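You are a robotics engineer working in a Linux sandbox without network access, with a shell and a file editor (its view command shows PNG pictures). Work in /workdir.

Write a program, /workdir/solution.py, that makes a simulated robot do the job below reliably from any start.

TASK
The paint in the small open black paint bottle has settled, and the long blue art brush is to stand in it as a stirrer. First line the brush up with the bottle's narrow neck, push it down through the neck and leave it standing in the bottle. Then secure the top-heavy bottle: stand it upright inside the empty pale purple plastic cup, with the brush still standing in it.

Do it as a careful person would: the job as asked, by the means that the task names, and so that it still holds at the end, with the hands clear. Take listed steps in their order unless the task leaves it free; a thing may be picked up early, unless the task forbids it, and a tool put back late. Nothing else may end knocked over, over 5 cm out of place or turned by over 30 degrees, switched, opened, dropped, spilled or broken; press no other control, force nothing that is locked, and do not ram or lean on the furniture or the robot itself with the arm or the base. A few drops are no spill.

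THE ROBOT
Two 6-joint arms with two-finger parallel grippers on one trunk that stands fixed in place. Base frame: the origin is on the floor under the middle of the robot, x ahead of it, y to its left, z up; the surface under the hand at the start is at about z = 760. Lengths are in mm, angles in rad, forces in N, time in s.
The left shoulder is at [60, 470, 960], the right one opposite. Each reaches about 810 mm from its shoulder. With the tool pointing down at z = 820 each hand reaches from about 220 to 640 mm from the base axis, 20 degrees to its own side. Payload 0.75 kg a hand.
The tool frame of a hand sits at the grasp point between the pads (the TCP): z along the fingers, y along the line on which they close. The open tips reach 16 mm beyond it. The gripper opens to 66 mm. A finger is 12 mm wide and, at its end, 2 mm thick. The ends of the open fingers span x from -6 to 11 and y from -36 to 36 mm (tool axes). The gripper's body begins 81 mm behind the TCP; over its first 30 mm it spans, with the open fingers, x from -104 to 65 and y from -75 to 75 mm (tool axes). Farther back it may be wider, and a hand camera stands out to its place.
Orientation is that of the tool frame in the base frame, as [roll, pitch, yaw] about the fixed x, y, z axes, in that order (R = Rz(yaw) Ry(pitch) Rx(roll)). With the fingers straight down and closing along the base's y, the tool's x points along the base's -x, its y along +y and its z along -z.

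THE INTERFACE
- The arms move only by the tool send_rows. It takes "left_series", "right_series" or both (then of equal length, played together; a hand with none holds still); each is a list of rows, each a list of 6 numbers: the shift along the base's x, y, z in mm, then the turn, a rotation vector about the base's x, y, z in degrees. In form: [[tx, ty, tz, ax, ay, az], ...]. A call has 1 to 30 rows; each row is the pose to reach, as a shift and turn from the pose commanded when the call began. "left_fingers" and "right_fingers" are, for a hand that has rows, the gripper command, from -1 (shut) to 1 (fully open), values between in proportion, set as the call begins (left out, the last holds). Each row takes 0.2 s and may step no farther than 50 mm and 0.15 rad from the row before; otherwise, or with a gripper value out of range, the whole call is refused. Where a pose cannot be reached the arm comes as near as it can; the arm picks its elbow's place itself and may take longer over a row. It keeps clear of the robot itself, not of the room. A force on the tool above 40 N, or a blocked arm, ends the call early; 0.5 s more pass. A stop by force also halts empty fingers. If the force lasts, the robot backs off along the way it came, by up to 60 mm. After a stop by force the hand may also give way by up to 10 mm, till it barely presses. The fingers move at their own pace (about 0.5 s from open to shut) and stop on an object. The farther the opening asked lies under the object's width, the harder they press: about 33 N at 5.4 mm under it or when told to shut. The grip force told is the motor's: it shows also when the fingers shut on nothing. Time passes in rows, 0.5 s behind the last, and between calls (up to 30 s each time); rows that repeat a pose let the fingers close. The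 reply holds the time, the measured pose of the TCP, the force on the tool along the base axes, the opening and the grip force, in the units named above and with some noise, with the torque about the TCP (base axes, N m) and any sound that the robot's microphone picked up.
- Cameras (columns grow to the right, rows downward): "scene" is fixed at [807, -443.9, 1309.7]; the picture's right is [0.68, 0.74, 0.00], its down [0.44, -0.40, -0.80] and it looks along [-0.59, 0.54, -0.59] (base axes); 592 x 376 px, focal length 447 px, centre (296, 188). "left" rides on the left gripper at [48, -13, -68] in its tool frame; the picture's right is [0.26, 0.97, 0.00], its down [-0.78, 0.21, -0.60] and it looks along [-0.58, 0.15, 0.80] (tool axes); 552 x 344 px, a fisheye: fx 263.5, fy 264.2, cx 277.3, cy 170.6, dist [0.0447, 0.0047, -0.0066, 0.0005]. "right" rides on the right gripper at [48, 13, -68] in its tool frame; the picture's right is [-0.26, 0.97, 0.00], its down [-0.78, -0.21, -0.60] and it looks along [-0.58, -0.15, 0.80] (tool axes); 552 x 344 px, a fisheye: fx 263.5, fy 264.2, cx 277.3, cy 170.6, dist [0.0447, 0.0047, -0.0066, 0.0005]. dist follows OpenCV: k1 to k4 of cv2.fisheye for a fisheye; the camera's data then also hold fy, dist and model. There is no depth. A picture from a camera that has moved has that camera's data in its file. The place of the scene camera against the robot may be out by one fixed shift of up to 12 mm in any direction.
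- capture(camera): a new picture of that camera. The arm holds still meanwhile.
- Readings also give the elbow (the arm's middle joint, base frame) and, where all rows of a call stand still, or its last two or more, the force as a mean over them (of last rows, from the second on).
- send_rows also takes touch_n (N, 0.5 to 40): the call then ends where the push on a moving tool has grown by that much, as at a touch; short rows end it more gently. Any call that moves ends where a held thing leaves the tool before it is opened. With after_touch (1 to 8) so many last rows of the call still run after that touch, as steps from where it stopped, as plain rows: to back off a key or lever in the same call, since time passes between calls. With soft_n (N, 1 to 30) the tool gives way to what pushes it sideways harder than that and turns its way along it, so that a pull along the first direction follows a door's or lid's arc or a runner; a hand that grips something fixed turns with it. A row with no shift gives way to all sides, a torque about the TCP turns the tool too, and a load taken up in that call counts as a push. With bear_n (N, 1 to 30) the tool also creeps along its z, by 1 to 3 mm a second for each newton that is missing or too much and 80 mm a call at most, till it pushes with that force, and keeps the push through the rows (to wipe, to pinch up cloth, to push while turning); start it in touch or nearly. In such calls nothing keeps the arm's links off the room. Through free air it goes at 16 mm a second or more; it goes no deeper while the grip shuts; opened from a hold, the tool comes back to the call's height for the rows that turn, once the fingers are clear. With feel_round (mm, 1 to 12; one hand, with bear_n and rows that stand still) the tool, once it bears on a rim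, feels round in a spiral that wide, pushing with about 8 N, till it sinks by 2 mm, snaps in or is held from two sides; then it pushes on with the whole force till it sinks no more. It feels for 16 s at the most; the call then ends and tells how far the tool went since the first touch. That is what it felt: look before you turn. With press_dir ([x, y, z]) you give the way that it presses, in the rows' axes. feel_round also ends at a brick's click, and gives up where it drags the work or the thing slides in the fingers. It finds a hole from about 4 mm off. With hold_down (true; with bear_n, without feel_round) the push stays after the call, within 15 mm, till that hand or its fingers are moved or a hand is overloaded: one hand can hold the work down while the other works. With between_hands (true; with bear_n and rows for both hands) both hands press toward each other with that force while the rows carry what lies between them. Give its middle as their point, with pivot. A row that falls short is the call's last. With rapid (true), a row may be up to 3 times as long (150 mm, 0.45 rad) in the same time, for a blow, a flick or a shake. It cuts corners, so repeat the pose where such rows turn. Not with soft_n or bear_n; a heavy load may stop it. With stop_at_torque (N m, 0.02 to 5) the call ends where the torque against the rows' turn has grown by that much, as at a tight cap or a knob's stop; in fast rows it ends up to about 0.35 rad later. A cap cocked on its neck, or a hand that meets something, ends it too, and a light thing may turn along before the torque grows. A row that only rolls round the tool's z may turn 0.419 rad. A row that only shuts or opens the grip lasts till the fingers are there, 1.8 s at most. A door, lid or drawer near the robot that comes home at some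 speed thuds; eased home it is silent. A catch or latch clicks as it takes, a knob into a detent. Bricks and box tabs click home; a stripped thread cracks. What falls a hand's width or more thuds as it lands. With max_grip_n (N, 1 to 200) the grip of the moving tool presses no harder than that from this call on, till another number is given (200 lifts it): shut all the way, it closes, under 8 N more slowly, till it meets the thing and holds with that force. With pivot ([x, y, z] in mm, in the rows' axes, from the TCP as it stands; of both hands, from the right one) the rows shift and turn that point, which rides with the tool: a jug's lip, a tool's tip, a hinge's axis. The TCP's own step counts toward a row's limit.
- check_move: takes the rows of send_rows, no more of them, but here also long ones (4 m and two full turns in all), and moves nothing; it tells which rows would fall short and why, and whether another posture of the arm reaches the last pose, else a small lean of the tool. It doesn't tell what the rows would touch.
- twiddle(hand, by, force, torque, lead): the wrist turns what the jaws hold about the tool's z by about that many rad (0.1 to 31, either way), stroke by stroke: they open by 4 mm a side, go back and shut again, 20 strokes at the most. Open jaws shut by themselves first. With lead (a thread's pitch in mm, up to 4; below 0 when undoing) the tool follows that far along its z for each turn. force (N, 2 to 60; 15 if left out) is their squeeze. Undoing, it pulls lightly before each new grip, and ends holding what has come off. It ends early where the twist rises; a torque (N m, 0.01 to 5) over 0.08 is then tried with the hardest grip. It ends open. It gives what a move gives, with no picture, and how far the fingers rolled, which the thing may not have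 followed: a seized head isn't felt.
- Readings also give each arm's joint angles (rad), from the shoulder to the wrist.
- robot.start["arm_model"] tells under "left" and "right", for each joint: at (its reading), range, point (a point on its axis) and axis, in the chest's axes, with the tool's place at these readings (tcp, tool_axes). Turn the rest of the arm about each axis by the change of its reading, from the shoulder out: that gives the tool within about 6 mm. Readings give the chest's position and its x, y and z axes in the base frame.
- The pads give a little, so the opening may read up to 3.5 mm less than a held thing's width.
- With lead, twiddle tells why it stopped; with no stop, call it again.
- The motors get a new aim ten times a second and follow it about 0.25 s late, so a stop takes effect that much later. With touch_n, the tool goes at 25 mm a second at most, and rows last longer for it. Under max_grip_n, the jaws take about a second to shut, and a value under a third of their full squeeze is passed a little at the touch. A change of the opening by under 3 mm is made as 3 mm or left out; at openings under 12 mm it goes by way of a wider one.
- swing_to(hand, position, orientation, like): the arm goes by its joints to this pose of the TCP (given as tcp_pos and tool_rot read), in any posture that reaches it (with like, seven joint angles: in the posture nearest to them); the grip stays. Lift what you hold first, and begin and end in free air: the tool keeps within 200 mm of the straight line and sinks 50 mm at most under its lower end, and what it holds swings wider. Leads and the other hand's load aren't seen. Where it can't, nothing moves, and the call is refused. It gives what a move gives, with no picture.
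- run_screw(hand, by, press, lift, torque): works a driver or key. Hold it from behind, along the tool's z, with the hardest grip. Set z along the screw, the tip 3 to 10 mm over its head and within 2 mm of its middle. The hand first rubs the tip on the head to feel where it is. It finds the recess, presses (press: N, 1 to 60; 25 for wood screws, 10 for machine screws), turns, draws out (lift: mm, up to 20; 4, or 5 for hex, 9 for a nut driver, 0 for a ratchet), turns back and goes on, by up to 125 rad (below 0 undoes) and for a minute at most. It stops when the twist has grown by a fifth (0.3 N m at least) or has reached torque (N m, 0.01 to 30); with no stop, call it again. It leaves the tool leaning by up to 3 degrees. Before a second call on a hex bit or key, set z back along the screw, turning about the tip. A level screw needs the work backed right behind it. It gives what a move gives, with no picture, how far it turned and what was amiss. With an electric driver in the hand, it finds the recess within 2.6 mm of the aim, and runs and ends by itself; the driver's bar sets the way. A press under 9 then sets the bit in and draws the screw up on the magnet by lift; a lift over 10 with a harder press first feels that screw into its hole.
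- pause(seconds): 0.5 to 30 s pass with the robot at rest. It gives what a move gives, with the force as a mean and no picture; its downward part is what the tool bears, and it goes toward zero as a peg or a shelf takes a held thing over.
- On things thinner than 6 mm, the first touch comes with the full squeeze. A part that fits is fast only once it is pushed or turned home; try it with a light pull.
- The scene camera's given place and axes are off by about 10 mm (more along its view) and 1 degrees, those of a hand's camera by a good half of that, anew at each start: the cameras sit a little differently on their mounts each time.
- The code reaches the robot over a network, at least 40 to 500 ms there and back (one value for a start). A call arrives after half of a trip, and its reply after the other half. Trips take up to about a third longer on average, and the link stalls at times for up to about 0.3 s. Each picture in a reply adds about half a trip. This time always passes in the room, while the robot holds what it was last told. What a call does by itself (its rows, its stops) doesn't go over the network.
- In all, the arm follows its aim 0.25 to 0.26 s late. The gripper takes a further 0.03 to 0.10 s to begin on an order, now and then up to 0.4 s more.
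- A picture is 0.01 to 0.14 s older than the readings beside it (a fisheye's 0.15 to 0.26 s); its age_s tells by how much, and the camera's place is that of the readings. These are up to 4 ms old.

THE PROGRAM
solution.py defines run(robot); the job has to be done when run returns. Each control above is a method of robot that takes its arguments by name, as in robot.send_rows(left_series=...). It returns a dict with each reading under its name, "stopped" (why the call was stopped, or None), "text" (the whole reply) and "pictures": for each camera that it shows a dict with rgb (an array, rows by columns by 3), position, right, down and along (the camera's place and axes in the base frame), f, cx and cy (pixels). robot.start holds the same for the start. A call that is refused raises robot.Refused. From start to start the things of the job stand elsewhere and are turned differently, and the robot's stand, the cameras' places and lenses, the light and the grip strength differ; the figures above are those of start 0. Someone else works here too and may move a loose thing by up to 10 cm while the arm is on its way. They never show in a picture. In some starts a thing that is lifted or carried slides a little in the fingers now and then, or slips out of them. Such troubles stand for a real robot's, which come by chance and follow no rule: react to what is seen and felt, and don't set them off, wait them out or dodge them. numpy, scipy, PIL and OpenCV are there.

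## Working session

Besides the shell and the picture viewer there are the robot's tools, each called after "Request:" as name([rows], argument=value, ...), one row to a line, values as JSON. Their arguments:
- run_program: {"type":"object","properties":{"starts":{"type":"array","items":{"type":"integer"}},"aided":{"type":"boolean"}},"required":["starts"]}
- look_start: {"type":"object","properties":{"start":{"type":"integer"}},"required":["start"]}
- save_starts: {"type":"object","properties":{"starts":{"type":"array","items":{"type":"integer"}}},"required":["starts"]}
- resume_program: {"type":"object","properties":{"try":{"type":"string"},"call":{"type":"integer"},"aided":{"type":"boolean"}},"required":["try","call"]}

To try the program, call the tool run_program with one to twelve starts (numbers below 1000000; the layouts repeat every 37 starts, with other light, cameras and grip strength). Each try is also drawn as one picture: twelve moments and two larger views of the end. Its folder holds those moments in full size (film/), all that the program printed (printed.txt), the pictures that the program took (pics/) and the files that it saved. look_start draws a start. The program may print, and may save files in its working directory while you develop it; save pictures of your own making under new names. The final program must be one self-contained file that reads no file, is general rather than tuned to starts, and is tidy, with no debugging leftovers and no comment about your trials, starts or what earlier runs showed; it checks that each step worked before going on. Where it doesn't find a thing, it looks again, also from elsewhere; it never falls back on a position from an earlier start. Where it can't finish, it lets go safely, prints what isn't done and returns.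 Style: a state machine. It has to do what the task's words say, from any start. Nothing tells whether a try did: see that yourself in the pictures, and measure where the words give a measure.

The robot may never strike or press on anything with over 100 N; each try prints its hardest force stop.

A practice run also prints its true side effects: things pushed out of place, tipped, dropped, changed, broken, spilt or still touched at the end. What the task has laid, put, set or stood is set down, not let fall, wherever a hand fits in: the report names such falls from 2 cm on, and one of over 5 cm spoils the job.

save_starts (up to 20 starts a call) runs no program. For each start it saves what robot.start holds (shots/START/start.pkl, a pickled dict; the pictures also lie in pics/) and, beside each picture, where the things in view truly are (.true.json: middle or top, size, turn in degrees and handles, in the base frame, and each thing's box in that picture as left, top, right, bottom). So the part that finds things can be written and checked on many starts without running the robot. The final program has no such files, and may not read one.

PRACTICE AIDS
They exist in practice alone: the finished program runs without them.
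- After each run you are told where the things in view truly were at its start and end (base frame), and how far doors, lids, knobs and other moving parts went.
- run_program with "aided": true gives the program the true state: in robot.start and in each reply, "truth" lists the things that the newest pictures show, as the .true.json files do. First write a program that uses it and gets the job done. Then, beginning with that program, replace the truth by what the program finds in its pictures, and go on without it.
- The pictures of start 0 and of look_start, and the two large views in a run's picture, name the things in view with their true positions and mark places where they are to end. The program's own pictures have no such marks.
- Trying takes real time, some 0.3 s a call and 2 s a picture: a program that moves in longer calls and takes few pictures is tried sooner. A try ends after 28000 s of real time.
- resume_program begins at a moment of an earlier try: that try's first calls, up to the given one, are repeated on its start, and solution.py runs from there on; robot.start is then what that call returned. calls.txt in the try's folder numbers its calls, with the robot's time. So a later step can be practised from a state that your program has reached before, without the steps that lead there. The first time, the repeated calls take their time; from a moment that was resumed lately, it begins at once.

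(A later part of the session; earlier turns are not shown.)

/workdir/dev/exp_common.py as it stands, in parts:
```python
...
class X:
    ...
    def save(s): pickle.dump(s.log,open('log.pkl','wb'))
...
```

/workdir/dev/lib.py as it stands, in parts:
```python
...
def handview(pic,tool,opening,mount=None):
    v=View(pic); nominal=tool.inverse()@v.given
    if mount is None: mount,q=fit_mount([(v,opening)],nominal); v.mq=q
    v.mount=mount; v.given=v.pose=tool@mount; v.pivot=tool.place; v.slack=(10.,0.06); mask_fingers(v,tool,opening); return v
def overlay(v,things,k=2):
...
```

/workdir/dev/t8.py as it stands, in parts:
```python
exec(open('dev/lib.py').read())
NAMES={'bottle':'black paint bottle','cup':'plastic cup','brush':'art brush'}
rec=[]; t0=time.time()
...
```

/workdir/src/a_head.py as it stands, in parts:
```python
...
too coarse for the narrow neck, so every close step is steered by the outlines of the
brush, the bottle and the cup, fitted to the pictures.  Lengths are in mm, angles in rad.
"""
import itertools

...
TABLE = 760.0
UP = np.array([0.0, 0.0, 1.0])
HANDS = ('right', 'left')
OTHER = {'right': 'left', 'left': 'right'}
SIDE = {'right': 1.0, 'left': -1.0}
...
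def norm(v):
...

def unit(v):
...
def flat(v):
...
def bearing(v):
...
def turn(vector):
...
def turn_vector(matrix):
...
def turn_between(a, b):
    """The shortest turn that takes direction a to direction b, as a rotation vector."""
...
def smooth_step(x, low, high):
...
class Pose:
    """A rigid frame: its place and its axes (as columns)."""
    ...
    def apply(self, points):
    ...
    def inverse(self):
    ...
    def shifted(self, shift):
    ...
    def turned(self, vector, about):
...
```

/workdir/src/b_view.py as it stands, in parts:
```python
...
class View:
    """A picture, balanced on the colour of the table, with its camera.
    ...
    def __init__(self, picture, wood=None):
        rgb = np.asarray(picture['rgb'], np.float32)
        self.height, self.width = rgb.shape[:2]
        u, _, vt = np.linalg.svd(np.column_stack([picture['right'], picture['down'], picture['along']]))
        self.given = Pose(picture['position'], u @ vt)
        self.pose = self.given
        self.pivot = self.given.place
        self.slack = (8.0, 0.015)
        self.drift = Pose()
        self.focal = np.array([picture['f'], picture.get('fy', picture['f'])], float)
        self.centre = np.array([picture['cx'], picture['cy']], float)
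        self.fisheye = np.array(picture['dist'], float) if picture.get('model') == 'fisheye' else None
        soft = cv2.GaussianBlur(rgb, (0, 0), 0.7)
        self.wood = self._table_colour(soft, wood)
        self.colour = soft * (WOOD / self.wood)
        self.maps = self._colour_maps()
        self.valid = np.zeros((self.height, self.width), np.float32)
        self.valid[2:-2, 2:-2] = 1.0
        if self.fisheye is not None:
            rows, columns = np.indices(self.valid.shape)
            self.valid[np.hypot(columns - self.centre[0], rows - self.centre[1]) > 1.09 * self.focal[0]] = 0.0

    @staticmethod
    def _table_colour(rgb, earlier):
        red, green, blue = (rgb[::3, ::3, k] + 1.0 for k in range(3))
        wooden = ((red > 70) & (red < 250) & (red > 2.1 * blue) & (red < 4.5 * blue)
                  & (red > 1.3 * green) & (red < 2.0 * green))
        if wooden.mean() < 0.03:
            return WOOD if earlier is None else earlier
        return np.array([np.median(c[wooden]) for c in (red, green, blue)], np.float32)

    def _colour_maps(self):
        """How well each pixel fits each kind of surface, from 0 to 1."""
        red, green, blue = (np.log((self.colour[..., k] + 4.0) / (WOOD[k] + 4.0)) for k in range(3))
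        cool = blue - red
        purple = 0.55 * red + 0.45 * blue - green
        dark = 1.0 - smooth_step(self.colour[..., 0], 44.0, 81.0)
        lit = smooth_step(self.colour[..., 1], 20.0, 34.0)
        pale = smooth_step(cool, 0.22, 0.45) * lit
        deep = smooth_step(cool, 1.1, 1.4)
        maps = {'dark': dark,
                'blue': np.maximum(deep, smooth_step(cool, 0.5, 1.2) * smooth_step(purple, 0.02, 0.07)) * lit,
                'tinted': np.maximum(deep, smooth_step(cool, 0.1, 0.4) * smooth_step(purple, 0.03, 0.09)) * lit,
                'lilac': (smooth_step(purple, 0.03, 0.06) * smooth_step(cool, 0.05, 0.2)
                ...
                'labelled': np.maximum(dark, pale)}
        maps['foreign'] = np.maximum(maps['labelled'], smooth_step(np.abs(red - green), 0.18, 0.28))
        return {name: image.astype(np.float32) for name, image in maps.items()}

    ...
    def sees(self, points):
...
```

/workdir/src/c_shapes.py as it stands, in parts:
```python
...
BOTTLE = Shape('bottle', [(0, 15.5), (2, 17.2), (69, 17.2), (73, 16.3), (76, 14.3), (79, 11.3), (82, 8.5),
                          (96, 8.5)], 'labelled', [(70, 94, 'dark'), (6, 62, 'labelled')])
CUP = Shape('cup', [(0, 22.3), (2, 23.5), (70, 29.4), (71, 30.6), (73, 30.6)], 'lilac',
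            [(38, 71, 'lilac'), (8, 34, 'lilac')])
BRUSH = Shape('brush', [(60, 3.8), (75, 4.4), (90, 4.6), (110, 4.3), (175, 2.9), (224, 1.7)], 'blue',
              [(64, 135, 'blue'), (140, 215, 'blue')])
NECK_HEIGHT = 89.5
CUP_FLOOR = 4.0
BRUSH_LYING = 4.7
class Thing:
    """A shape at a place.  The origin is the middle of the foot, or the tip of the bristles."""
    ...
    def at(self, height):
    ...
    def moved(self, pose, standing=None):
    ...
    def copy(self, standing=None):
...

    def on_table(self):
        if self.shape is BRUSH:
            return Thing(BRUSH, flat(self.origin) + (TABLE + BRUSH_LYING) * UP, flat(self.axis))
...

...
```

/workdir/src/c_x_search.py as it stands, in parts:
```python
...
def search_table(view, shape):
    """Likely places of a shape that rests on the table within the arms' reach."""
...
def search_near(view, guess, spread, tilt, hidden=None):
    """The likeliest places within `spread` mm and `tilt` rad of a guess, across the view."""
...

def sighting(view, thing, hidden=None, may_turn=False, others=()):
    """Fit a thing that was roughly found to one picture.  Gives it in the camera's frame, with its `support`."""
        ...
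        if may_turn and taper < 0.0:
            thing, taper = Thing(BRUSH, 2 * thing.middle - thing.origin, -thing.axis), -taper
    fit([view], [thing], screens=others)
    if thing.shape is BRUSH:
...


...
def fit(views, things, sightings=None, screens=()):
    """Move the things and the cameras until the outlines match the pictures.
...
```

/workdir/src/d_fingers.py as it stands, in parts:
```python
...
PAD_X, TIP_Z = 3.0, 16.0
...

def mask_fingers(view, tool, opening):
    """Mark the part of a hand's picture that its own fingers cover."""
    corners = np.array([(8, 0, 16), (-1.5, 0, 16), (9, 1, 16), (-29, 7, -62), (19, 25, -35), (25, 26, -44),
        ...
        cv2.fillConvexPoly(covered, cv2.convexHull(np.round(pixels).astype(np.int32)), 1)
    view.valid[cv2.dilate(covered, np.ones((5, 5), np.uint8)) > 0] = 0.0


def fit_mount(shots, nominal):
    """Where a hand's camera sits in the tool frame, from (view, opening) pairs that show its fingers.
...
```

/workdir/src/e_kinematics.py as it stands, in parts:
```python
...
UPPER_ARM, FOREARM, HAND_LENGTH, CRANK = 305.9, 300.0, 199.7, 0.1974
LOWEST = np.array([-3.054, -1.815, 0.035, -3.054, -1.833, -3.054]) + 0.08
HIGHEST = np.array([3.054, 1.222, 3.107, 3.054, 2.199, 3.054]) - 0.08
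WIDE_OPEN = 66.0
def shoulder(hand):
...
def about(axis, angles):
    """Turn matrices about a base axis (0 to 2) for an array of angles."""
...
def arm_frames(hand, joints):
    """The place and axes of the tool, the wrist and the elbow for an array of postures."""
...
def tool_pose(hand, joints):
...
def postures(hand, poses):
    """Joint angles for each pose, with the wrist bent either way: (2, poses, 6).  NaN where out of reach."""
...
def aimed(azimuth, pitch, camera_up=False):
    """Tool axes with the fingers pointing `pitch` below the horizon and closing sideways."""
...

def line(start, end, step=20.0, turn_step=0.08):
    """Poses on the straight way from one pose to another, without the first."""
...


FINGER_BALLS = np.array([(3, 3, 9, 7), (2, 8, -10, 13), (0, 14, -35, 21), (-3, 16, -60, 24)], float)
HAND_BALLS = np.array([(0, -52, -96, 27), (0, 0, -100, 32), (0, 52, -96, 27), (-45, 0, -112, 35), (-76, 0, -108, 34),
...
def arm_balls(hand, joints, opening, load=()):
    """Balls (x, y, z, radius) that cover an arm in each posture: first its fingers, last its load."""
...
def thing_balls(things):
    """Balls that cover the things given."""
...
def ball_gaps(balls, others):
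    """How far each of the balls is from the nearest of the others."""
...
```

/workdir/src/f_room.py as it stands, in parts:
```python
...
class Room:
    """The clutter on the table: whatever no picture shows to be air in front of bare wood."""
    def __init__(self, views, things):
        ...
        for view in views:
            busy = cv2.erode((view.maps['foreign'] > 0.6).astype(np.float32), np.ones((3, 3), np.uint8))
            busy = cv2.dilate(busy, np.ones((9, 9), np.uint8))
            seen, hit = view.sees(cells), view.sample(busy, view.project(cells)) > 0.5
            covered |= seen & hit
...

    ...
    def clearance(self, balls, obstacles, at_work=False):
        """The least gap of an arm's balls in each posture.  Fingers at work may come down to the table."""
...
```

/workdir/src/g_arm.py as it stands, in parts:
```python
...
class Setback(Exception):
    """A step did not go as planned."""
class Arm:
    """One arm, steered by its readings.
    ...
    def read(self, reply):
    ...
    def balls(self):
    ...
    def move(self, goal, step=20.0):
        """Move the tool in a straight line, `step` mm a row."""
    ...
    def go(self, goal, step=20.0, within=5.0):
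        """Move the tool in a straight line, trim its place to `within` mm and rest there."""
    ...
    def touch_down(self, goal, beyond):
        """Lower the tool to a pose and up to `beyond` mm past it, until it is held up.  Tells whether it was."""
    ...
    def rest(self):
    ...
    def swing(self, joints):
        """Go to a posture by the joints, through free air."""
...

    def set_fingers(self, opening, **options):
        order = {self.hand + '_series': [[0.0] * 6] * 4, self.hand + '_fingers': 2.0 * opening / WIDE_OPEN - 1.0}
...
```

View /workdir/dev/g.png

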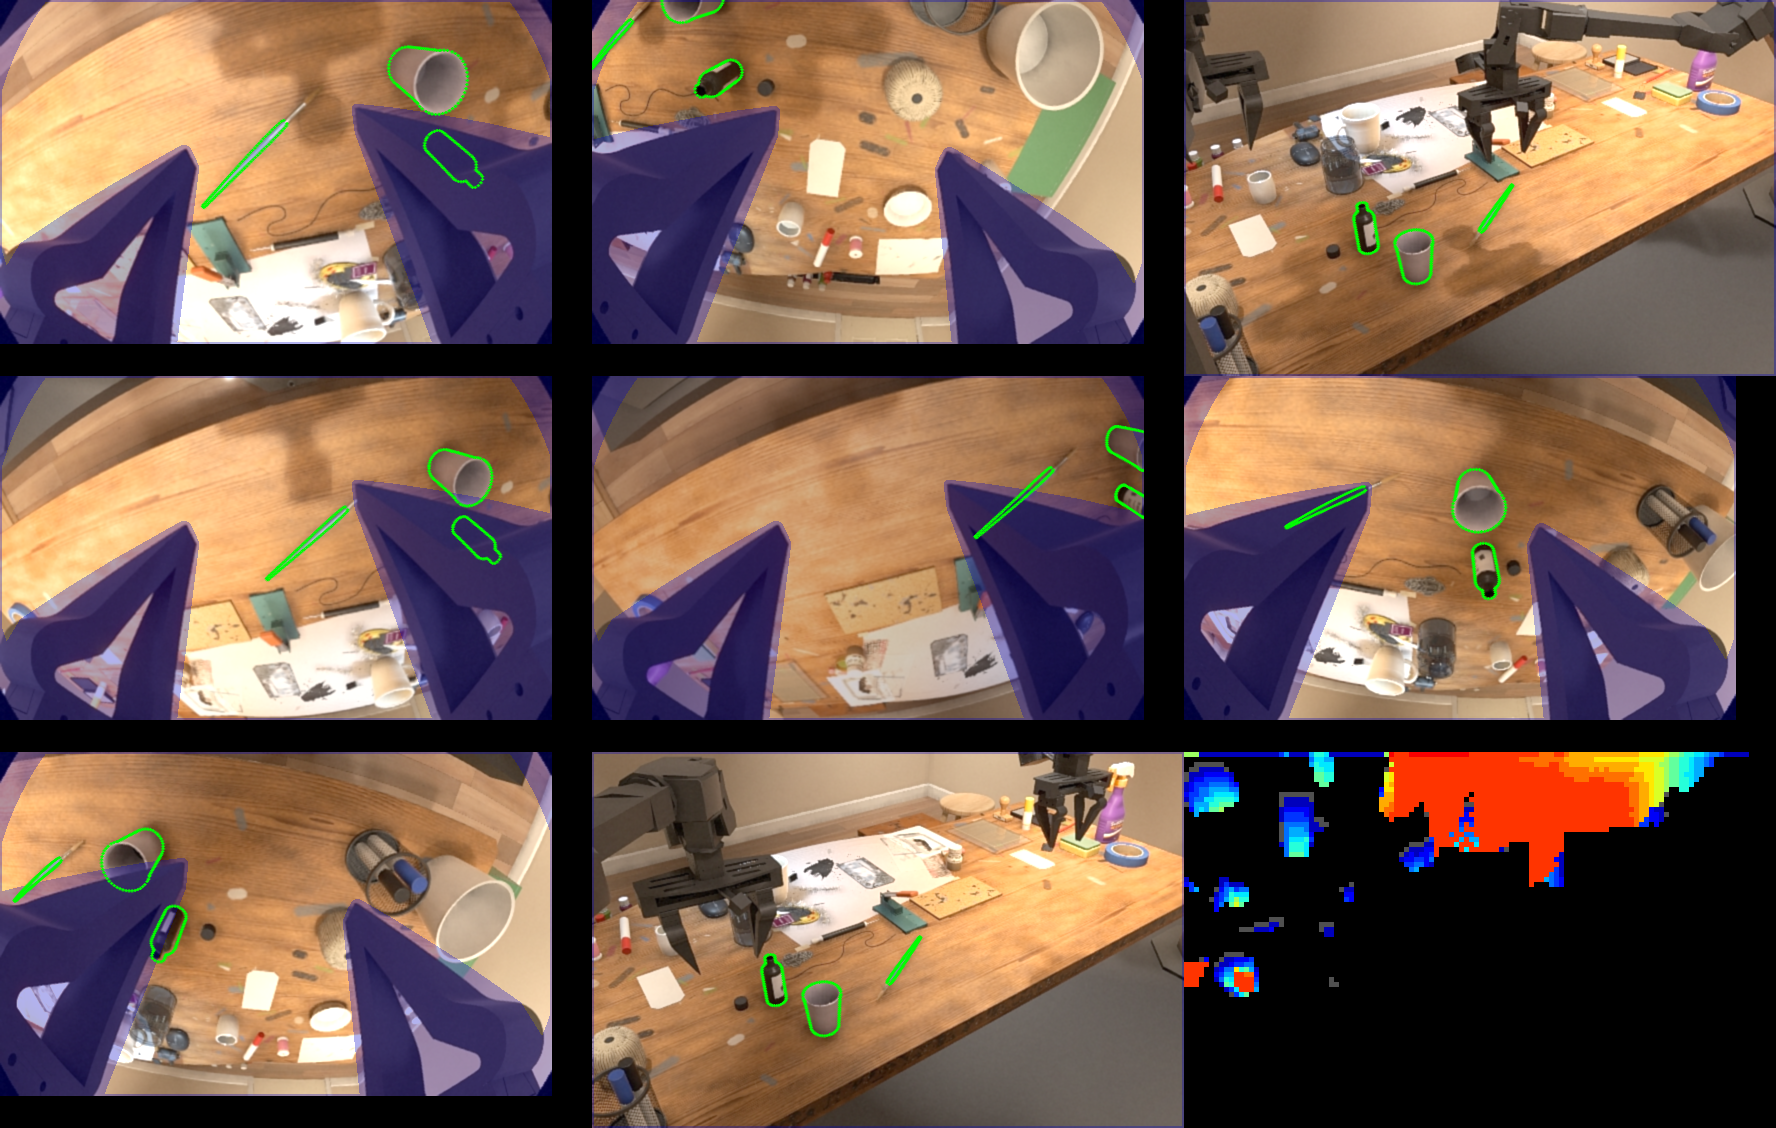

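```bash
cd /workdir; python - <<'E'
s=open('src/b_view.py').read()
s=s.replace("        maps['foreign'] = np.maximum(maps['labelled'], smooth_step(np.abs(red - green), 0.18, 0.28))\n",
"        maps['foreign'] = np.maximum(dark, smooth_step(np.maximum(np.abs(cool), np.abs(red - green)), 0.16, 0.26))\n")
open('src/b_view.py','w').write(s)
s=open('src/f_room.py').read()
s=s.replace("""            busy = cv2.erode((view.maps['foreign'] > 0.6).astype(np.float32), np.ones((3, 3), np.uint8))
            busy = cv2.dilate(busy, np.ones((9, 9), np.uint8))
""","""            busy = cv2.dilate((cv2.blur(view.maps['foreign'], (7, 7)) > 0.4).astype(np.float32), np.ones((7, 7)))
""")
open('src/f_room.py','w').write(s)
E
cat > src/h_eyes.py <<'E'
# ---------------------------------------------------------------- looking

class Eyes:
    """Takes pictures and finds things in them."""

    def __init__(self, robot, arms):
        self.robot, self.arms, self.wood = robot, arms, {}
        pictures = robot.start['pictures']
        for hand, arm in arms.items():
            arm.nominal_mount = arm.mount = arm.tool.inverse() @ View(pictures[hand]).given

    def look(self, camera):
        picture = self.robot.capture(camera=camera)['pictures'][camera]
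        view = View(picture, self.wood.get(camera))
        self.wood[camera] = view.wood
        if camera in self.arms:
            arm = self.arms[camera]
            view.tool = view.given @ arm.nominal_mount.inverse()
            self.place_camera(view, arm)
        return view

    @staticmethod
    def place_camera(view, arm):
        view.given = view.pose = view.tool @ arm.mount
        view.pivot, view.slack = view.tool.place, (10.0, 0.06)
        view.mask(finger_cover(view, view.tool, arm.opening))

    def calibrate(self, arm, views):
        """Find a hand's camera in the tool frame from pictures taken with its fingers wide open."""
        for view in views:
            view.mask()
        arm.mount, agreement = fit_mount([(view, arm.opening) for view in views], arm.nominal_mount)
        arm.blank = copy.copy(views[0])
        arm.blank.tool = Pose()
        for view in [*views, arm.blank]:
            self.place_camera(view, arm)
        if agreement < 0.5:
            raise Setback(f'the {arm.hand} camera does not show its fingers clearly')


def agreed_place(views, shape):
    """The place of a shape on the table on which most pictures agree, and its sighting in each; or None."""
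    finds = [(number, sighting(view, rough, may_turn=True))
             for number, view in enumerate(views) for rough in search_table(view, shape)]
    finds = [(number, seen, seen.moved(views[number].pose))
             for number, seen in sorted(finds, key=lambda find: find[1].support) if seen.support > 0.25]
    best, best_score = None, 0.55
    for _, _, thing in finds:
        group = {number: (seen, placed) for number, seen, placed in finds
                 if norm(placed.middle - thing.middle) < 60.0 and abs(placed.axis @ thing.axis) > 0.95}
        score = sum(seen.support ** 2 for seen, _ in group.values()) ** 0.5
        if score >= best_score:
            best, best_score = (thing, group), score
    if best is None:
        return None
    thing, group = best
    if sum(seen.support * seen.taper * (placed.axis @ thing.axis) for seen, placed in group.values()) < 0.0:
        thing = thing.reversed()
    return thing.on_table(), {number: seen if placed.axis @ thing.axis > 0.0 else seen.reversed()
                              for number, (seen, placed) in group.items()}


def spot(view, guess, spread=45.0, tilt=0.12, hidden=None, screens=()):
    """A thing's sighting in one picture near where it is expected, or None."""
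    finds = [sighting(view, rough, hidden, screens=screens) for rough in search_near(view, guess, spread, tilt, hidden)]
    best = max(finds, key=lambda seen: seen.support, default=None)
    return best if best and best.support > 0.2 else None


def measure(views, base, other=None, hidden=None):
    """Fit a thing that stands on the table, and another that is in it or over it, to close pictures.

    The pictures' cameras are moved into one frame with both things.  Gives the things found.
    """
    things, sightings = [base.copy(True)] + ([other.copy(False)] if other else []), {}
    for number, view in enumerate(views):
        for index, thing in enumerate(things):
            shift = np.zeros(3)
            if index:
                shift = view.pose.apply(sightings[number, 0].middle) - base.middle
                screens = [sightings[number, 0].moved(view.pose)]
                seen = spot(view, thing.moved(view.drift.shifted(shift)), 40.0, 0.25, hidden, screens)
            else:
                seen = spot(view, thing, hidden=None if other else hidden)
            if seen is None:
                raise Setback(f'the {thing.shape.name} is not where it was expected')
            sightings[number, index] = seen
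    fit(views, things, sightings)
    for thing in things:
        if thing.support < 0.35:
            raise Setback(f'the pictures do not agree on the {thing.shape.name}')
    return things


E
cat > src/i_plans.py <<'E'
# ---------------------------------------------------------------- choosing poses and ways

NECK_TOP, INNER_FLOOR = BOTTLE.high, 4.0
BRUSH_HOVER, CUP_HOVER = NECK_TOP + 55.0, CUP.high + 28.0
NECK_GRIP = np.array([9.0, 0.0, 5.0])
NECK_GRIP_HEIGHT = 84.0
BRUSH_OPENING = 40.0
AZIMUTHS = np.radians(np.arange(-180.0, 180.0, 10.0))


def brush_grip(brush, height, lean, side):
    """The tool pose that pinches a lying brush `height` mm from its tip, the fingertips on the table."""
    axes = aimed(bearing(brush.axis), np.pi / 2 + lean) * [side, side, 1.0]
    corners = np.array([(8.0, 0.0, TIP_Z), (-1.5, 0.0, TIP_Z)]) @ axes.T
    place = flat(brush.at(height) - axes @ [PAD_X, 0.0, TIP_Z - BRUSH_LYING])
    return Pose(place + (TABLE - corners[:, 2].min()) * UP, axes)


def neck_grip(foot, azimuth, pitch):
    """The tool pose that holds a bottle by its neck, with the lower edge of the pads just over its shoulder."""
    axes = aimed(azimuth, pitch)
    return Pose(foot + NECK_GRIP_HEIGHT * UP - axes @ NECK_GRIP, axes)


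def upright(tool, held, foot, azimuth=None):
    """The tool pose that stands a held thing (tool frame) upright on a point, turned to an azimuth if given."""
    axes = turn(turn_between(tool.axes @ held.axis, UP)) @ tool.axes
    if azimuth is not None:
        axes = about(2, azimuth - bearing(axes[:, 2])) @ axes
    return Pose(foot - axes @ held.origin, axes)


def backed_off(pose, distance):
    return pose.shifted(-distance * pose.axes[:, 2])


class Planner:
    """Rates poses by reach and clearance, and finds ways between them."""

    def __init__(self):
        self.room = Room([], [])
        self.random = np.random.default_rng(0)
        self.whim = 0.0

    def rate(self, hand, moves, obstacles, opening=WIDE_OPEN, load=(), steady=True):
        """The cost and postures of each move (a list of poses).  What cannot be done costs infinity.

        A `steady` move is steered in straight lines, so its wrist must stay bent the same way.
        """
        joints = postures(hand, [pose for move in moves for pose in move]).reshape(2, len(moves), -1, 6)
        bent = np.abs(joints[..., 4])
        stretch = norm(arm_frames(hand, joints)[2] - shoulder(hand)).max(-1)
        spare = np.minimum(joints - LOWEST, HIGHEST - joints).min((-1, -2))
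        cost = 0.5 * np.maximum(stretch - 520.0, 0.0) + 150.0 * np.maximum(bent.max(-1) - 1.6, 0.0)
        possible = (stretch < 590.0) & (bent.max(-1) < 1.8)
        if steady:
            cost += 100.0 * np.maximum(0.55 - bent.min(-1), 0.0) + 200.0 * np.maximum(0.25 - spare, 0.0)
            possible &= (bent.min(-1) > 0.25) & (np.abs(np.diff(joints, axis=2)).max((-1, -2), initial=0.0) < 1.6)
        cost += 4.0 * np.abs(joints[..., 3]).max(-1) + self.whim * self.random.random(cost.shape)
        cost[~possible] = np.inf
        gaps = self.room.clearance(arm_balls(hand, joints[possible], opening, load), obstacles, True).min(-1)
        cost[possible] += np.where(gaps > 6.0, 1.5 * np.maximum(40.0 - gaps, 0.0), np.inf)
        way, index = np.argmin(cost, 0), np.arange(len(moves))
        return cost[way, index], joints[way, index]

    def brush_hover(self, hand, tool, held, bottle, obstacles):
        """The cost and postures of the best way to hold the brush over the bottle and push it down."""
        moves = []
        for azimuth in AZIMUTHS:
            low = upright(tool, held, bottle.at(INNER_FLOOR), azimuth)
            moves.append([low.shifted((BRUSH_HOVER - INNER_FLOOR) * UP), low, backed_off(low, 70.0)])
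        cost, joints = self.rate(hand, moves, obstacles, BRUSH_OPENING)
        return cost.min(), joints[np.argmin(cost)]

    def brush_pick(self, hands, brush, bottle, obstacles):
        """The best (cost, hand, grip, first posture) to pick the brush up so that it reaches the bottle."""
        grips = list(itertools.product((140.0, 155.0), np.radians([-15.0, 0.0, 12.0, 24.0]), (1.0, -1.0)))
        poses = [brush_grip(brush, *grip) for grip in grips]
        options = [(np.inf, None, None, None)]
        for hand in hands:
            costs, joints = self.rate(hand, [[backed_off(pose, 90.0), pose] for pose in poses], obstacles,
                                      BRUSH_OPENING)
            for cost, grip, pose, (first, _) in zip(costs, grips, poses, joints):
                if np.isfinite(cost):
                    cost += 25.0 * abs(grip[1] - 0.1) + 20.0 * (grip[2] < 0.0)
                    if bottle:
                        cost += self.brush_hover(hand, pose, brush.moved(pose.inverse()), bottle, obstacles)[0]
                    options.append((cost, hand, grip, first))
        return min(options, key=lambda option: option[0])

    def bottle_carry(self, hands, bottle, foot, rise, bystanders, riders):
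        """The best (cost, hand, grip azimuth, pitch, end azimuth, first posture) to stand the bottle on a point.

        The bottle is carried `rise` mm over the table with the `riders` in it.
        """
        options = [(np.inf, None, None, None, None, None)]
        for hand, pitch in itertools.product(hands, np.radians([12.0, 20.0])):
            grips = [neck_grip(bottle.origin, azimuth, pitch) for azimuth in AZIMUTHS]
            costs, joints = self.rate(hand, [[backed_off(grip, 90.0), grip, grip.shifted(rise * UP)] for grip in grips],
                                      thing_balls(bystanders))
            for k in np.argsort(costs)[:min(6, np.isfinite(costs).sum())]:
                load = [thing.moved(grips[k].inverse()) for thing in (bottle, *riders)]
                cost, end = self.bottle_way(hand, joints[k, 2], load[0], foot, rise, bystanders)
                options.append((costs[k] + cost, hand, AZIMUTHS[k], pitch, end, joints[k, 0]))
        return min(options, key=lambda option: option[0])

    def bottle_way(self, hand, start, held, foot, rise, bystanders):
        """The cost and azimuth of the best way on from a posture that holds the bottle to stand it on a point."""
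        tool = tool_pose(hand, start)
        changes = np.radians(np.arange(-60.0, 61.0, 10.0))
        moves = []
        for change in changes:
            low = upright(tool, held, foot, bearing(tool.axes[:, 2]) + change)
            high = low.shifted((TABLE + rise - foot[2]) * UP)
            moves.append([*(between(tool, high, share) for share in np.linspace(0.0, 1.0, 7)),
                          low, backed_off(low, 70.0)])
        others = [thing for thing in bystanders if norm(flat(thing.origin - foot)) > 1.0]
        costs, joints = self.rate(hand, moves, thing_balls(others), ways=int(start[4] < 0.0))
        costs += 8.0 * np.abs(changes)
        return costs.min(), bearing(tool.axes[:, 2]) + changes[np.argmin(costs)]

    def viewpoints(self, arm, marks, screens, obstacles):
        """Two postures, well apart, from which a hand's camera sees the marks past the screens; or None."""
        centre = (marks.min(0) + marks.max(0)) / 2
        slants = [(True, -0.2), (True, -0.05), (True, 0.12), (False, 0.9), (False, 1.05), (False, 1.2)]
        poses = []
        for azimuth, (camera_up, pitch), distance in itertools.product(AZIMUTHS, slants, (190.0, 230.0, 280.0)):
            axes = aimed(azimuth, pitch, camera_up)
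            camera = arm.mount.place * [1.0, 0.0, 1.0]
            poses.append(Pose(centre - axes @ (camera + distance * np.array([-np.sin(0.6), 0.0, np.cos(0.6)])), axes))
        costs, joints = self.rate(arm.hand, [[pose] for pose in poses], obstacles + [0.0, 0.0, 0.0, 12.0], steady=False)
        usable = np.flatnonzero(np.isfinite(costs))
        costs, joints, sights = costs[usable], joints[usable, 0], np.zeros((len(usable), 3))
        for k, pose in enumerate(poses[k] for k in usable):
            eye = pose.apply(arm.mount.place)
            rays = np.insert(eye + np.linspace(0.1, 1.0, 19)[:, None, None] * (marks - eye), 3, 0.0, -1)
            seen = arm.blank.sees(pose.inverse().apply(marks)) & (ball_gaps(rays, screens).min(0) > 0.0)
            sights[k] = centre - eye
            costs[k] += (150.0 * np.mean(~seen) + 0.15 * norm(sights[k])
                         + 60.0 * max(unit(sights[k])[2] + 0.42, 0.0))
        apart = np.abs(np.sin(bearing(sights)[:, None] - bearing(sights)))
        pairs = (costs[:, None] + costs + 120.0 * np.maximum(0.9 - apart, 0.0)
                 + 5.0 * np.abs(joints[:, None] - joints).max(-1, initial=0.0))
        pairs[apart < 0.45] = np.inf
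        if not np.isfinite(pairs).any():
            return None
        return [joints[k] for k in np.unravel_index(np.argmin(pairs), pairs.shape)]

    def route(self, arm, goal, obstacles, direct=True):
        """Postures by which an arm can swing to a goal posture through free air, or None."""
        def gaps_of(joints):
            return self.room.clearance(arm_balls(arm.hand, joints, arm.opening, arm.load), obstacles)

        ends = np.array([arm.joints, goal])
        end_gaps, end_places = gaps_of(ends), arm_frames(arm.hand, ends)[0]
        shares = np.linspace(0.0, 1.0, 18)[:, None]
        for count in (0, 16, 26, 26)[not direct:]:
            stops = ends[0] + np.clip(self.random.uniform(-0.5, 1.5, (200, 1)), 0.0, 1.0) * (ends[1] - ends[0])
            stops += self.random.normal(0.0, [0.2, 0.05, 0.2, 0.2, 0.25, 0.2], (200, 6))
            stops[:, 1] -= self.random.uniform(0.0, 0.6, 200)
            stops = np.clip(stops, LOWEST, np.minimum(HIGHEST, [9.0, 9.0, 2.6, 9.0, 1.7, 9.0]))
            nodes = np.vstack([ends, stops[gaps_of(stops) > 50.0][:count]])
            first, second = (index[not direct:] for index in np.triu_indices(len(nodes), 1))
            paths = nodes[first, None] + shares * (nodes[second] - nodes[first])[:, None]
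            places = arm_frames(arm.hand, paths)[0]
            wanted = np.minimum(45.0, (end_gaps + 0.25 * norm(places[..., None, :] - end_places)).min(-1))
            short = np.maximum(wanted - gaps_of(paths), 0.0).max(1)
            stray = norm(places - (places[:, :1] + shares * (places[:, -1:] - places[:, :1]))).max(1)
            sink = places[:, [0, -1], 2].min(1) - places[..., 2].min(1)
            lengths = np.zeros((len(nodes), len(nodes)))
            lengths[first, second] = ((np.abs(paths[:, -1] - paths[:, 0]).max(1) + 0.5 + 0.2 * short)
                                      * (short < (12.0 if count else 4.0)) * (stray < 160.0) * (sink < 35.0))
            distances, onward = dijkstra(lengths, directed=False, indices=1, return_predecessors=True)
            if np.isfinite(distances[0]):
                way = [onward[0]]
                while way[-1] != 1:
                    way.append(onward[way[-1]])
                return nodes[way]
        return None


E
python - <<'E'
s=open('/workdir/src/i_plans.py').read()
s=s.replace("opening=WIDE_OPEN, load=(), steady=True):","opening=WIDE_OPEN, steady=True, way=None):")
s=s.replace("        cost[~possible] = np.inf\n","        if way is not None:\n            possible[1 - way] = False\n        cost[~possible] = np.inf\n")
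s=s.replace("joints[possible], opening, load), obstacles","joints[possible], opening), obstacles")
s=s.replace("        way, index = np.argmin(cost, 0), np.arange(len(moves))\n        return cost[way, index], joints[way, index]","        best = np.argmin(cost, 0), np.arange(len(moves))\n        return cost[best], joints[best]")
s=s.replace("ways=int(","way=int(")
s=s.replace("rise, bystanders, riders):","rise, bystanders):").replace(" mm over the table with the `riders` in it."," mm over the table.")
s=s.replace("""                load = [thing.moved(grips[k].inverse()) for thing in (bottle, *riders)]
                cost, end = self.bottle_way(hand, joints[k, 2], load[0], foot, rise, bystanders)
""","""                held = bottle.moved(grips[k].inverse())
                cost, end = self.bottle_way(hand, joints[k, 2], held, foot, rise, bystanders)
""")
open('/workdir/src/i_plans.py','w').write(s)

s=open('/workdir/src/e_kinematics.py').read()
a=s.index("def line("); b=s.index("FINGER_BALLS =")
s=s[:a]+'''def between(start, end, share):
    twist = turn_vector(end.axes @ start.axes.T)
    return start.turned(twist * share, start.place).shifted((end.place - start.place) * share)


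def line(start, end, step, turn_step=0.08):
    """Poses on the straight way from one pose to another, without the first."""
    twist = norm(turn_vector(end.axes @ start.axes.T))
    count = int(np.ceil(max(norm(end.place - start.place) / step, twist / turn_step, 1.0)))
    return [between(start, end, share) for share in np.arange(1, count + 1) / count]


'''+s[b:]
open('/workdir/src/e_kinematics.py','w').write(s)

s=open('/workdir/src/b_view.py').read()
a=s.index("        self.valid = np.zeros("); b=s.index("    @staticmethod\n    def _table_colour")
s=s[:a]+'''        self.tool = self.valid = None
        self.mask()

    def mask(self, covered=None):
        """Leave out the picture's border, and the pixels marked as covered."""
        self.valid = np.zeros((self.height, self.width), np.float32)
        self.valid[2:-2, 2:-2] = 1.0
        if self.fisheye is not None:
            rows, columns = np.indices(self.valid.shape)
            self.valid[np.hypot(columns - self.centre[0], rows - self.centre[1]) > 1.09 * self.focal[0]] = 0.0
        if covered is not None:
            self.valid[covered] = 0.0

'''+s[b:]
open('/workdir/src/b_view.py','w').write(s)
s=open('/workdir/src/d_fingers.py').read()
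s=s.replace('def mask_fingers(view, tool, opening):\n    """Mark the part','def finger_cover(view, tool, opening):\n    """The part')
s=s.replace("    view.valid[cv2.dilate(covered, np.ones((5, 5), np.uint8)) > 0] = 0.0","    return cv2.dilate(covered, np.ones((5, 5), np.uint8)) > 0")
open('/workdir/src/d_fingers.py','w').write(s)
s=open('/workdir/dev/lib.py').read(); s=s.replace("mask_fingers(v,tool,opening)","v.mask(finger_cover(v,tool,opening))"); open('/workdir/dev/lib.py','w').write(s)
s=open('/workdir/src/a_head.py').read(); s=s.replace("import itertools","import copy\nimport itertools"); open('/workdir/src/a_head.py','w').write(s)
s=open('/workdir/src/c_shapes.py').read()
s=s.replace("    def on_table(self):","    def reversed(self):\n        return Thing(self.shape, 2 * self.middle - self.origin, -self.axis, self.standing)\n\n    def on_table(self):")
s=s.replace("NECK_HEIGHT = 89.5\n","")
open('/workdir/src/c_shapes.py','w').write(s)
s=open('/workdir/src/c_x_search.py').read()
s=s.replace("Thing(BRUSH, 2 * thing.middle - thing.origin, -thing.axis), -taper","thing.reversed(), -taper").replace("may_turn=False, others=()):","may_turn=False, screens=()):").replace("screens=others)","screens=screens)")
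open('/workdir/src/c_x_search.py','w').write(s)
E
cat > src/j_job.py <<'E'
# ---------------------------------------------------------------- the job

LOOKOUTS = ((340.0, 110.0, 1070.0), (400.0, 330.0, 1070.0))
PARKING = (300.0, 430.0, 1110.0)
MOST_SETBACKS = 10
LOW_CARRY = 14.0


class Job:
    """The state machine.  Each state is a method that returns the next one, or None at the end."""

    def __init__(self, robot):
        self.robot = robot
        self.arms = {hand: Arm(robot, hand) for hand in HANDS}
        for hand, arm in self.arms.items():
            arm.partner = self.arms[OTHER[hand]]
        self.eyes, self.planner = Eyes(robot, self.arms), Planner()
        self.bottle = self.cup = self.brush = None
        self.holder = self.viewpoints = self.target = None
        self.brush_stands = self.bottle_secured = False
        self.setbacks = 0

    def run(self):
        state = self.survey
        while state:
            try:
                state = state()
            except (Setback, self.robot.Refused) as trouble:
                print(f'{state.__name__}: {trouble}')
                self.setbacks += 1
                self.planner.whim = 10.0 * self.setbacks
                state = self.recover if self.setbacks <= MOST_SETBACKS else None
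        print('done' if self.bottle_secured else 'not done')

    # ------------------------------------------------------------ helpers

    def loose_things(self):
        """The job's things that are not in a hand."""
        held = [thing.shape for arm in self.arms.values() for thing in arm.load]
        return [thing for thing in (self.bottle, self.cup, self.brush) if thing and thing.shape not in held]

    def travel(self, arm, goal):
        """Swing an arm to a posture, clear of everything known."""
        obstacles = np.vstack([thing_balls(self.loose_things()), arm.partner.balls() + [0.0, 0.0, 0.0, 10.0]])
        for direct in (True, False, False):
            route = self.planner.route(arm, goal, obstacles, direct)
            try:
                for joints in () if route is None else route:
                    arm.swing(joints)
            except self.robot.Refused as refusal:
                print(f'the {arm.hand} arm tries another way: {refusal}')
                continue
            if route is not None:
                return
        raise Setback(f'the {arm.hand} arm finds no free way')

    def look_down_from(self, arm, place):
        joints = postures(arm.hand, [Pose(np.multiply(place, [1.0, -SIDE[arm.hand], 1.0]), aimed(0.0, np.pi / 2))])[0, 0]
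        if np.abs(joints - arm.joints).max() > 0.1:
            self.travel(arm, joints)

    def park(self, arm):
        self.look_down_from(arm, PARKING)

    def close_in(self, arm, thing, grip_of, distances, hidden=None):
        """Bring a hand to each distance before a grip on a standing thing, looking before each step.

        Gives the grip, and the thing, in the frame of that arm's readings.
        """
        for distance in distances:
            view = self.eyes.look(arm.hand)
            found, = measure([view], thing, hidden=hidden)
            truly = view.pose @ arm.mount.inverse()
            wanted = grip_of(found)
            grip = Pose(view.tool.place + wanted.place - truly.place, wanted.axes @ truly.axes.T @ view.tool.axes)
            thing = found.moved(grip @ wanted.inverse())
            if distance is not None:
                arm.go(grip.shifted(-distance * wanted.axes[:, 2]), 12.0, 2.0 + 0.1 * distance)
        return grip, thing

    def post_observer(self, base, marks, screens):
        """Choose two viewpoints for the free hand, clear of the holder on its way down."""
        arm = self.holder
        low = upright(arm.tool, arm.load[0], base.at(INNER_FLOOR))
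        sweep = postures(arm.hand, [arm.tool, between(arm.tool, low, 0.5), low, backed_off(low, 70.0)])
        sweep = sweep[int(arm.joints[4] < 0.0)]
        holder = arm_balls(arm.hand, sweep[np.isfinite(sweep[:, 0])], WIDE_OPEN)
        column = thing_balls([thing.moved(pose) for thing in arm.load for pose in (arm.tool, low)])
        self.viewpoints = self.planner.viewpoints(
            arm.partner, marks, np.vstack([holder[:, 2 * len(FINGER_BALLS):].reshape(-1, 4), thing_balls(screens)]),
            np.vstack([holder.reshape(-1, 4), column, thing_balls(self.loose_things())]))
        if self.viewpoints is None:
            raise Setback('there is no place from which to watch')
        self.travel(arm.partner, self.viewpoints[0])

    def two_views(self):
        """Pictures from both viewpoints of the observer."""
        observer = self.holder.partner
        first, then = self.eyes.look(observer.hand), self.holder.tool
        self.viewpoints.reverse()
        self.travel(observer, self.viewpoints[0])
        first.drift = then @ self.holder.tool.inverse()
        return [first, self.eyes.look(observer.hand)]

    def observe(self, base, hidden=None):
        """Measure the held thing against the one it goes into, which becomes `target` in the holder's frame."""
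        arm = self.holder
        held = arm.load[0].moved(arm.tool)
        seen_base, seen = measure(self.two_views(), base, held.moved(Pose(base.origin - self.target.origin)), hidden)
        fix = arm.tool.inverse() @ arm.tool.turned(turn_between(held.axis, seen.axis), arm.tool.place)
        arm.load = [thing.moved(fix) for thing in arm.load]
        self.target = base.moved(Pose(arm.tool.apply(arm.load[0].origin) - seen.origin + seen_base.origin - base.origin))
        return seen.origin - seen_base.origin, norm(turn_between(seen.axis, UP))

    def over_target(self, height):
        return upright(self.holder.tool, self.holder.load[0], self.target.at(height))

    def ease_down(self, height):
        """Lower the held thing to a height over the target, turning the wrist to keep its foot on the axis."""
        arm = self.holder
        wrist, foot = arm.tool.apply([0.0, 0.0, -HAND_LENGTH]), arm.tool.apply(arm.load[0].origin)
        lever = np.cross(np.eye(3), foot - wrist).T[:2]
        goal = arm.tool.turned(np.linalg.pinv(lever) @ (self.target.origin - foot)[:2], wrist)
        arm.move(goal.shifted((self.target.at(height) - goal.apply(arm.load[0].origin))[2] * UP), 5.0)
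        miss = arm.tool.apply(arm.load[0].origin) - self.target.at(height)
        return norm(flat(miss)), miss[2]

    def let_go(self, arm, opening):
        arm.load = ()
        arm.set_fingers(opening)
        arm.go(backed_off(arm.tool, 70.0), 12.0, 10.0)

    def take_bottle(self, hand, azimuth, pitch, first):
        """Grip the standing bottle by its neck."""
        arm = self.holder = self.arms[hand]
        self.park(arm.partner)
        arm.set_fingers(WIDE_OPEN)
        self.travel(arm, first)
        bottle = self.bottle
        for distances in ((45.0, 0.0, None), (0.0, None), (0.0, None)):
            grip, bottle = self.close_in(arm, bottle, lambda found: neck_grip(found.origin, azimuth, pitch), distances)
            miss = (grip.place - arm.tool.place) @ arm.tool.axes
            if (np.abs(miss) < [2.0, 2.0, 4.0]).all():
                break
        arm.set_fingers(0.0)
        if not 12.5 < arm.opening < 19.0:
            self.let_go(arm, WIDE_OPEN)
            raise Setback("the fingers did not close on the bottle's neck")
        riders = [Thing(BRUSH, bottle.at(INNER_FLOOR), bottle.axis)] if self.brush_stands else []
        arm.load = [thing.moved(arm.tool.inverse()) for thing in (bottle, *riders)]
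        return bottle.origin - self.bottle.origin

    # ------------------------------------------------------------ states

    def survey(self):
        """Look over the table from several places, and find the things and the clutter."""
        views = []
        for arm in self.arms.values():
            self.park(arm.partner)
            arm.set_fingers(WIDE_OPEN)
            own = []
            for place in LOOKOUTS:
                self.look_down_from(arm, place)
                own.append(self.eyes.look(arm.hand))
            if arm.blank is None:
                self.eyes.calibrate(arm, own)
            views += own
            self.park(arm)
        views.append(self.eyes.look('scene'))
        things, sightings = [], {}
        for shape in (BOTTLE, CUP) if self.brush_stands else (BOTTLE, CUP, BRUSH):
            found = agreed_place(views, shape)
            if found is None:
                raise Setback(f'the {shape.name} is not to be seen')
            sightings.update({(number, len(things)): seen for number, seen in found[1].items()})
            things.append(found[0])
        fit(views, things, sightings)
        if self.brush_stands:
            things.append(Thing(BRUSH, things[0].at(INNER_FLOOR), UP))
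        self.bottle, self.cup, self.brush = things
        self.planner.room = Room(views, things)
        return self.lift_bottle if self.brush_stands else self.pick_brush

    def pick_brush(self):
        cost, hand, grip, first = self.planner.brush_pick(HANDS, self.brush, self.bottle,
                                                          thing_balls([self.bottle, self.cup]))
        if not np.isfinite(cost):
            raise Setback('no hand can take the brush to the bottle')
        arm = self.holder = self.arms[hand]
        self.park(arm.partner)
        self.travel(arm, first)
        _, brush = self.close_in(arm, self.brush, lambda found: brush_grip(found, *grip), (45.0,))
        arm.set_fingers(BRUSH_OPENING)
        pose, brush = self.close_in(arm, brush, lambda found: brush_grip(found, *grip), (15.0, None))
        if not arm.touch_down(pose, 12.0):
            raise Setback('the fingers did not reach the table')
        arm.set_fingers(0.0)
        if not 2.0 < arm.opening < 11.0:
            self.let_go(arm, BRUSH_OPENING)
            raise Setback('the fingers did not close on the brush')
        arm.load = [brush.moved(pose.inverse())]
        arm.go(arm.tool.shifted(130.0 * UP), 15.0, 20.0)
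        return self.line_up

    def line_up(self):
        """Hold the brush upright with its tip just over the middle of the neck."""
        arm = self.holder
        cost, joints = self.planner.brush_hover(arm.hand, arm.tool, arm.load[0], self.bottle,
                                                thing_balls([self.bottle, self.cup]))
        if not np.isfinite(cost):
            raise Setback('the brush does not reach the bottle')
        self.travel(arm, joints[0])
        self.target = self.bottle
        arm.go(self.over_target(NECK_TOP + 40.0))
        self.post_observer(self.bottle, self.bottle.at(np.r_[10:100:10, 150:260:12]), [self.cup])
        for _ in range(5):
            offset, tilt = self.observe(self.bottle, self.grip_zone())
            if norm(flat(offset)) < 4.0 and tilt < 0.035 and offset[2] < NECK_TOP + 26.0:
                return self.push_down
            arm.go(self.over_target(NECK_TOP + 16.0), 10.0, 2.0)
        raise Setback('the brush does not settle over the neck')

    def grip_zone(self):
        """The heights of the held brush that the fingers may hide."""
        brush = self.holder.load[0]
        height = -brush.origin @ brush.axis
        return height - 22.0, height + 22.0

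    def push_down(self):
        arm = self.holder
        for height in (9.0, 7.0, 6.0, 5.5, 5.0):
            if self.ease_down(NECK_TOP + height)[0] < 1.2 and height < 8.0:
                break
        for height in (-4.0, -13.0, -28.0):
            if self.ease_down(NECK_TOP + height)[1] > 6.0:
                raise Setback('the brush is held up at the neck')
        arm.rest()
        offset, tilt = self.observe(self.bottle, self.grip_zone())
        if norm(flat(offset)) > 6.0 or offset[2] > NECK_TOP - 10.0:
            raise Setback('the brush is not in the neck')
        arm.go(self.over_target(36.0), 6.0, 3.0)
        self.observe(self.bottle, self.grip_zone())
        if not arm.touch_down(self.over_target(INNER_FLOOR), 8.0):
            print('no floor felt')
        self.let_go(arm, WIDE_OPEN)
        return self.check_brush

    def check_brush(self):
        self.brush = Thing(BRUSH, self.bottle.at(INNER_FLOOR), UP)
        bottle, brush = measure(self.two_views(), self.bottle, self.brush, (0.0, NECK_TOP))
        if norm(flat(brush.at(NECK_TOP - INNER_FLOOR) - bottle.origin)) > 7.0 or brush.origin[2] > TABLE + 20.0:
            raise Setback('the brush does not stand in the bottle')
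        self.brush_stands = True
        return self.lift_bottle

    def lift_bottle(self):
        cost, hand, azimuth, pitch, end, first = self.planner.bottle_carry(
            HANDS, self.bottle, self.cup.at(CUP_FLOOR), CUP_HOVER, [self.cup])
        if not np.isfinite(cost):
            raise Setback('no hand can take the bottle to the cup')
        error = self.take_bottle(hand, azimuth, pitch, first)
        arm = self.holder
        arm.go(arm.tool.shifted(CUP_HOVER * UP), 10.0)
        self.target = self.cup.moved(Pose(error))
        arm.go(upright(arm.tool, arm.load[0], self.target.at(CUP_HOVER), end), 12.0)
        return self.lower_bottle

    def lower_bottle(self):
        arm = self.holder
        self.post_observer(self.cup, self.cup.at(np.r_[10:180:10]), [])
        for _ in range(4):
            offset, tilt = self.observe(self.cup, (76.0, 96.0))
            if norm(flat(offset)) < 5.0 and tilt < 0.05:
                break
            arm.go(self.over_target(CUP.high + 14.0), 10.0, 2.0)
        else:
            raise Setback('the bottle does not settle over the cup')
        arm.go(self.over_target(40.0), 8.0, 3.0)
        self.observe(self.cup, (76.0, 96.0))
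        if not arm.touch_down(self.over_target(CUP_FLOOR), 8.0):
            print('no floor felt')
        self.let_go(arm, WIDE_OPEN)
        self.bottle = self.cup.moved(Pose(CUP_FLOOR * UP))
        self.bottle.shape = BOTTLE
        self.brush = Thing(BRUSH, self.bottle.at(INNER_FLOOR), UP)
        return self.check_end

    def check_end(self):
        views = self.two_views()
        cup, bottle = measure(views, self.cup, self.bottle, (0.0, 62.0))
        self.bottle_secured = True
        for arm in self.arms.values():
            self.park(arm)
        return None

    def recover(self):
        return None


def run(robot):
    Job(robot).run()
E
cat > dev/debug.py <<'E'


# ======== debug
import pickle, time, traceback
np.set_printoptions(linewidth=200,suppress=True,precision=1)
DBG={'n':0,'truth':{},'log':[],'job':None}
def dlog(*a):
    with open('debug.txt','a') as f: print(*a,file=f)
def canvas(v,k=2): return cv2.resize((255*np.clip(v.colour[:,:,::-1]/255.,0,1)**0.7).astype(np.uint8),None,fx=k,fy=k,interpolation=cv2.INTER_CUBIC)
class Spy:
    def __init__(s,r): s.r=r; s.start=r.start; s.Refused=r.Refused; s.calls=0; s.note(r.start)
    def note(s,r):
        for t in r.get('truth') or []: DBG['truth'][t['name']]=t
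        if 'time' in r: DBG['time']=r['time']
    def __getattr__(s,name):
        def call(**kw):
            r=getattr(s.r,name)(**kw); s.calls+=1; s.note(r); DBG['call']=s.calls
            if name=='capture': DBG['pic']=(s.calls,kw['camera'],{k:v for k,v in r['pictures'][kw['camera']].items() if k!='rgb'})
            else:
                extra=[l for l in r['text'].split('\n') if not l.startswith(('time','left_','right_','chest','left joints','right joints'))]
                if extra: dlog('   TEXT',s.calls,extra)
                f=max(norm(np.array(r[h+'_force'])) for h in HANDS)
                if f>32: dlog('   FORCE',s.calls,round(f))
            return r
        return call
_look=Eyes.look
def look(s,c):
    v=_look(s,c); v.pic=DBG['pic']; v.opening=s.arms[c].opening if c in s.arms else None; return v
Eyes.look=look
def vinfo(v): return dict(pic=v.pic,given=(v.given.place,v.given.axes),pose=(v.pose.place,v.pose.axes),tool=v.tool and (v.tool.place,v.tool.axes),opening=v.opening,wood=v.wood,drift=(v.drift.place,v.drift.axes))
def tinfo(t): return t and (t.shape.name,t.origin,t.axis,t.standing,t.support)
_measure=measure
def measure(views,base,other=None,hidden=None):
    rec=dict(base=tinfo(base),other=tinfo(other),hidden=hidden,out=None,truth=dict(DBG['truth']))
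    try:
        out=_measure(views,base,other,hidden); rec['out']=[tinfo(t) for t in out]
        s=' '.join(f'{t.shape.name} {t.origin} sup {t.support:.2f}' for t in out)
        if other: s+=f' offset {out[1].origin-out[0].origin} tilt {np.degrees(out[1].axis[:2])}'
        else: v=views[0]; e=v.pose@v.given.inverse(); s+=f' hand err {e.apply(v.pivot)-v.pivot} {np.degrees(turn_vector(e.axes))}'
        dlog(f"  M{len(DBG['log'])}",[v.pic[0] for v in views],s)
        if other and DBG['truth']:
            N={'bottle':'black paint bottle','cup':'plastic cup','brush':'art brush'}; H={'bottle':48,'cup':36.5,'brush':112.5}
            a,b=(DBG['truth'].get(N[t.shape.name]) for t in out)
            if a and b: dlog('      true centre diff',np.subtract(b['centre'],a['centre']),'measured',out[1].at(H[other.shape.name])-out[0].at(H[base.shape.name]),'tilts',a.get('tilt'),b.get('tilt'))
        return out
    except Setback as e:
        dlog(f"  M{len(DBG['log'])}",[v.pic[0] for v in views],'FAILED',e); raise
    finally:
        rec['views']=[vinfo(v) for v in views]; DBG['log'].append(rec)
def trace(cls,name,fmt):
    f=getattr(cls,name)
    def g(s,*a,**k):
        t0=time.process_time(); r=f(s,*a,**k); m=fmt(s,a,r)
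        if m is not None: dlog(f"  [{DBG.get('call')}] {name}",m,f'({time.process_time()-t0:.1f}s)' if time.process_time()-t0>1 else '')
        return r
    setattr(cls,name,g)
trace(Arm,'move',lambda s,a,r:f'{s.hand[0]} to {a[0].place} err {s.tool.place-a[0].place}')
trace(Arm,'swing',lambda s,a,r:f'{s.hand[0]} {np.round(a[0]*100).astype(int)} at {s.tool.place} err {s.tool.place-tool_pose(s.hand,a[0]).place}')
trace(Arm,'set_fingers',lambda s,a,r:f'{s.hand[0]} {a[0]} -> {s.opening}')
trace(Job,'ease_down',lambda s,a,r:f'{a[0]} -> {np.array(r)}')
trace(Planner,'brush_pick',lambda s,a,r:f'{r[:3]}')
trace(Planner,'bottle_carry',lambda s,a,r:f'{r[:5]}')
trace(Planner,'viewpoints',lambda s,a,r:f'{r is not None}')
trace(Eyes,'calibrate',lambda s,a,r:f'{a[0].mount.place-a[0].nominal_mount.place}')
for _n in [n for n in vars(Job) if n in ('survey','pick_brush','line_up','push_down','check_brush','lift_bottle','lower_bottle','check_end','recover','shift_bottle','give_up')]:
    def _w(f,n):
        def g(s):
            dlog(f"== {n} call {DBG.get('call')} t {DBG.get('time')}")
            try: r=f(s)
            except Exception as e: dlog('!!',type(e).__name__,e); raise
            if n=='survey': dlog('  ',[(t.shape.name,t.origin.round().tolist()[:2],round(float(t.support),2)) for t in (s.bottle,s.cup,s.brush)]); np.save('room.npy',(s.planner.room.distance==0).sum(2))
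            return r
        g.__name__=n; return g
    setattr(Job,_n,_w(getattr(Job,_n),_n))
def run(robot):
    try: Job(Spy(robot)).run()
    finally: pickle.dump(DBG['log'],open('log.pkl','wb'))
E
./mk d
```

```text
1575 solution.py
```

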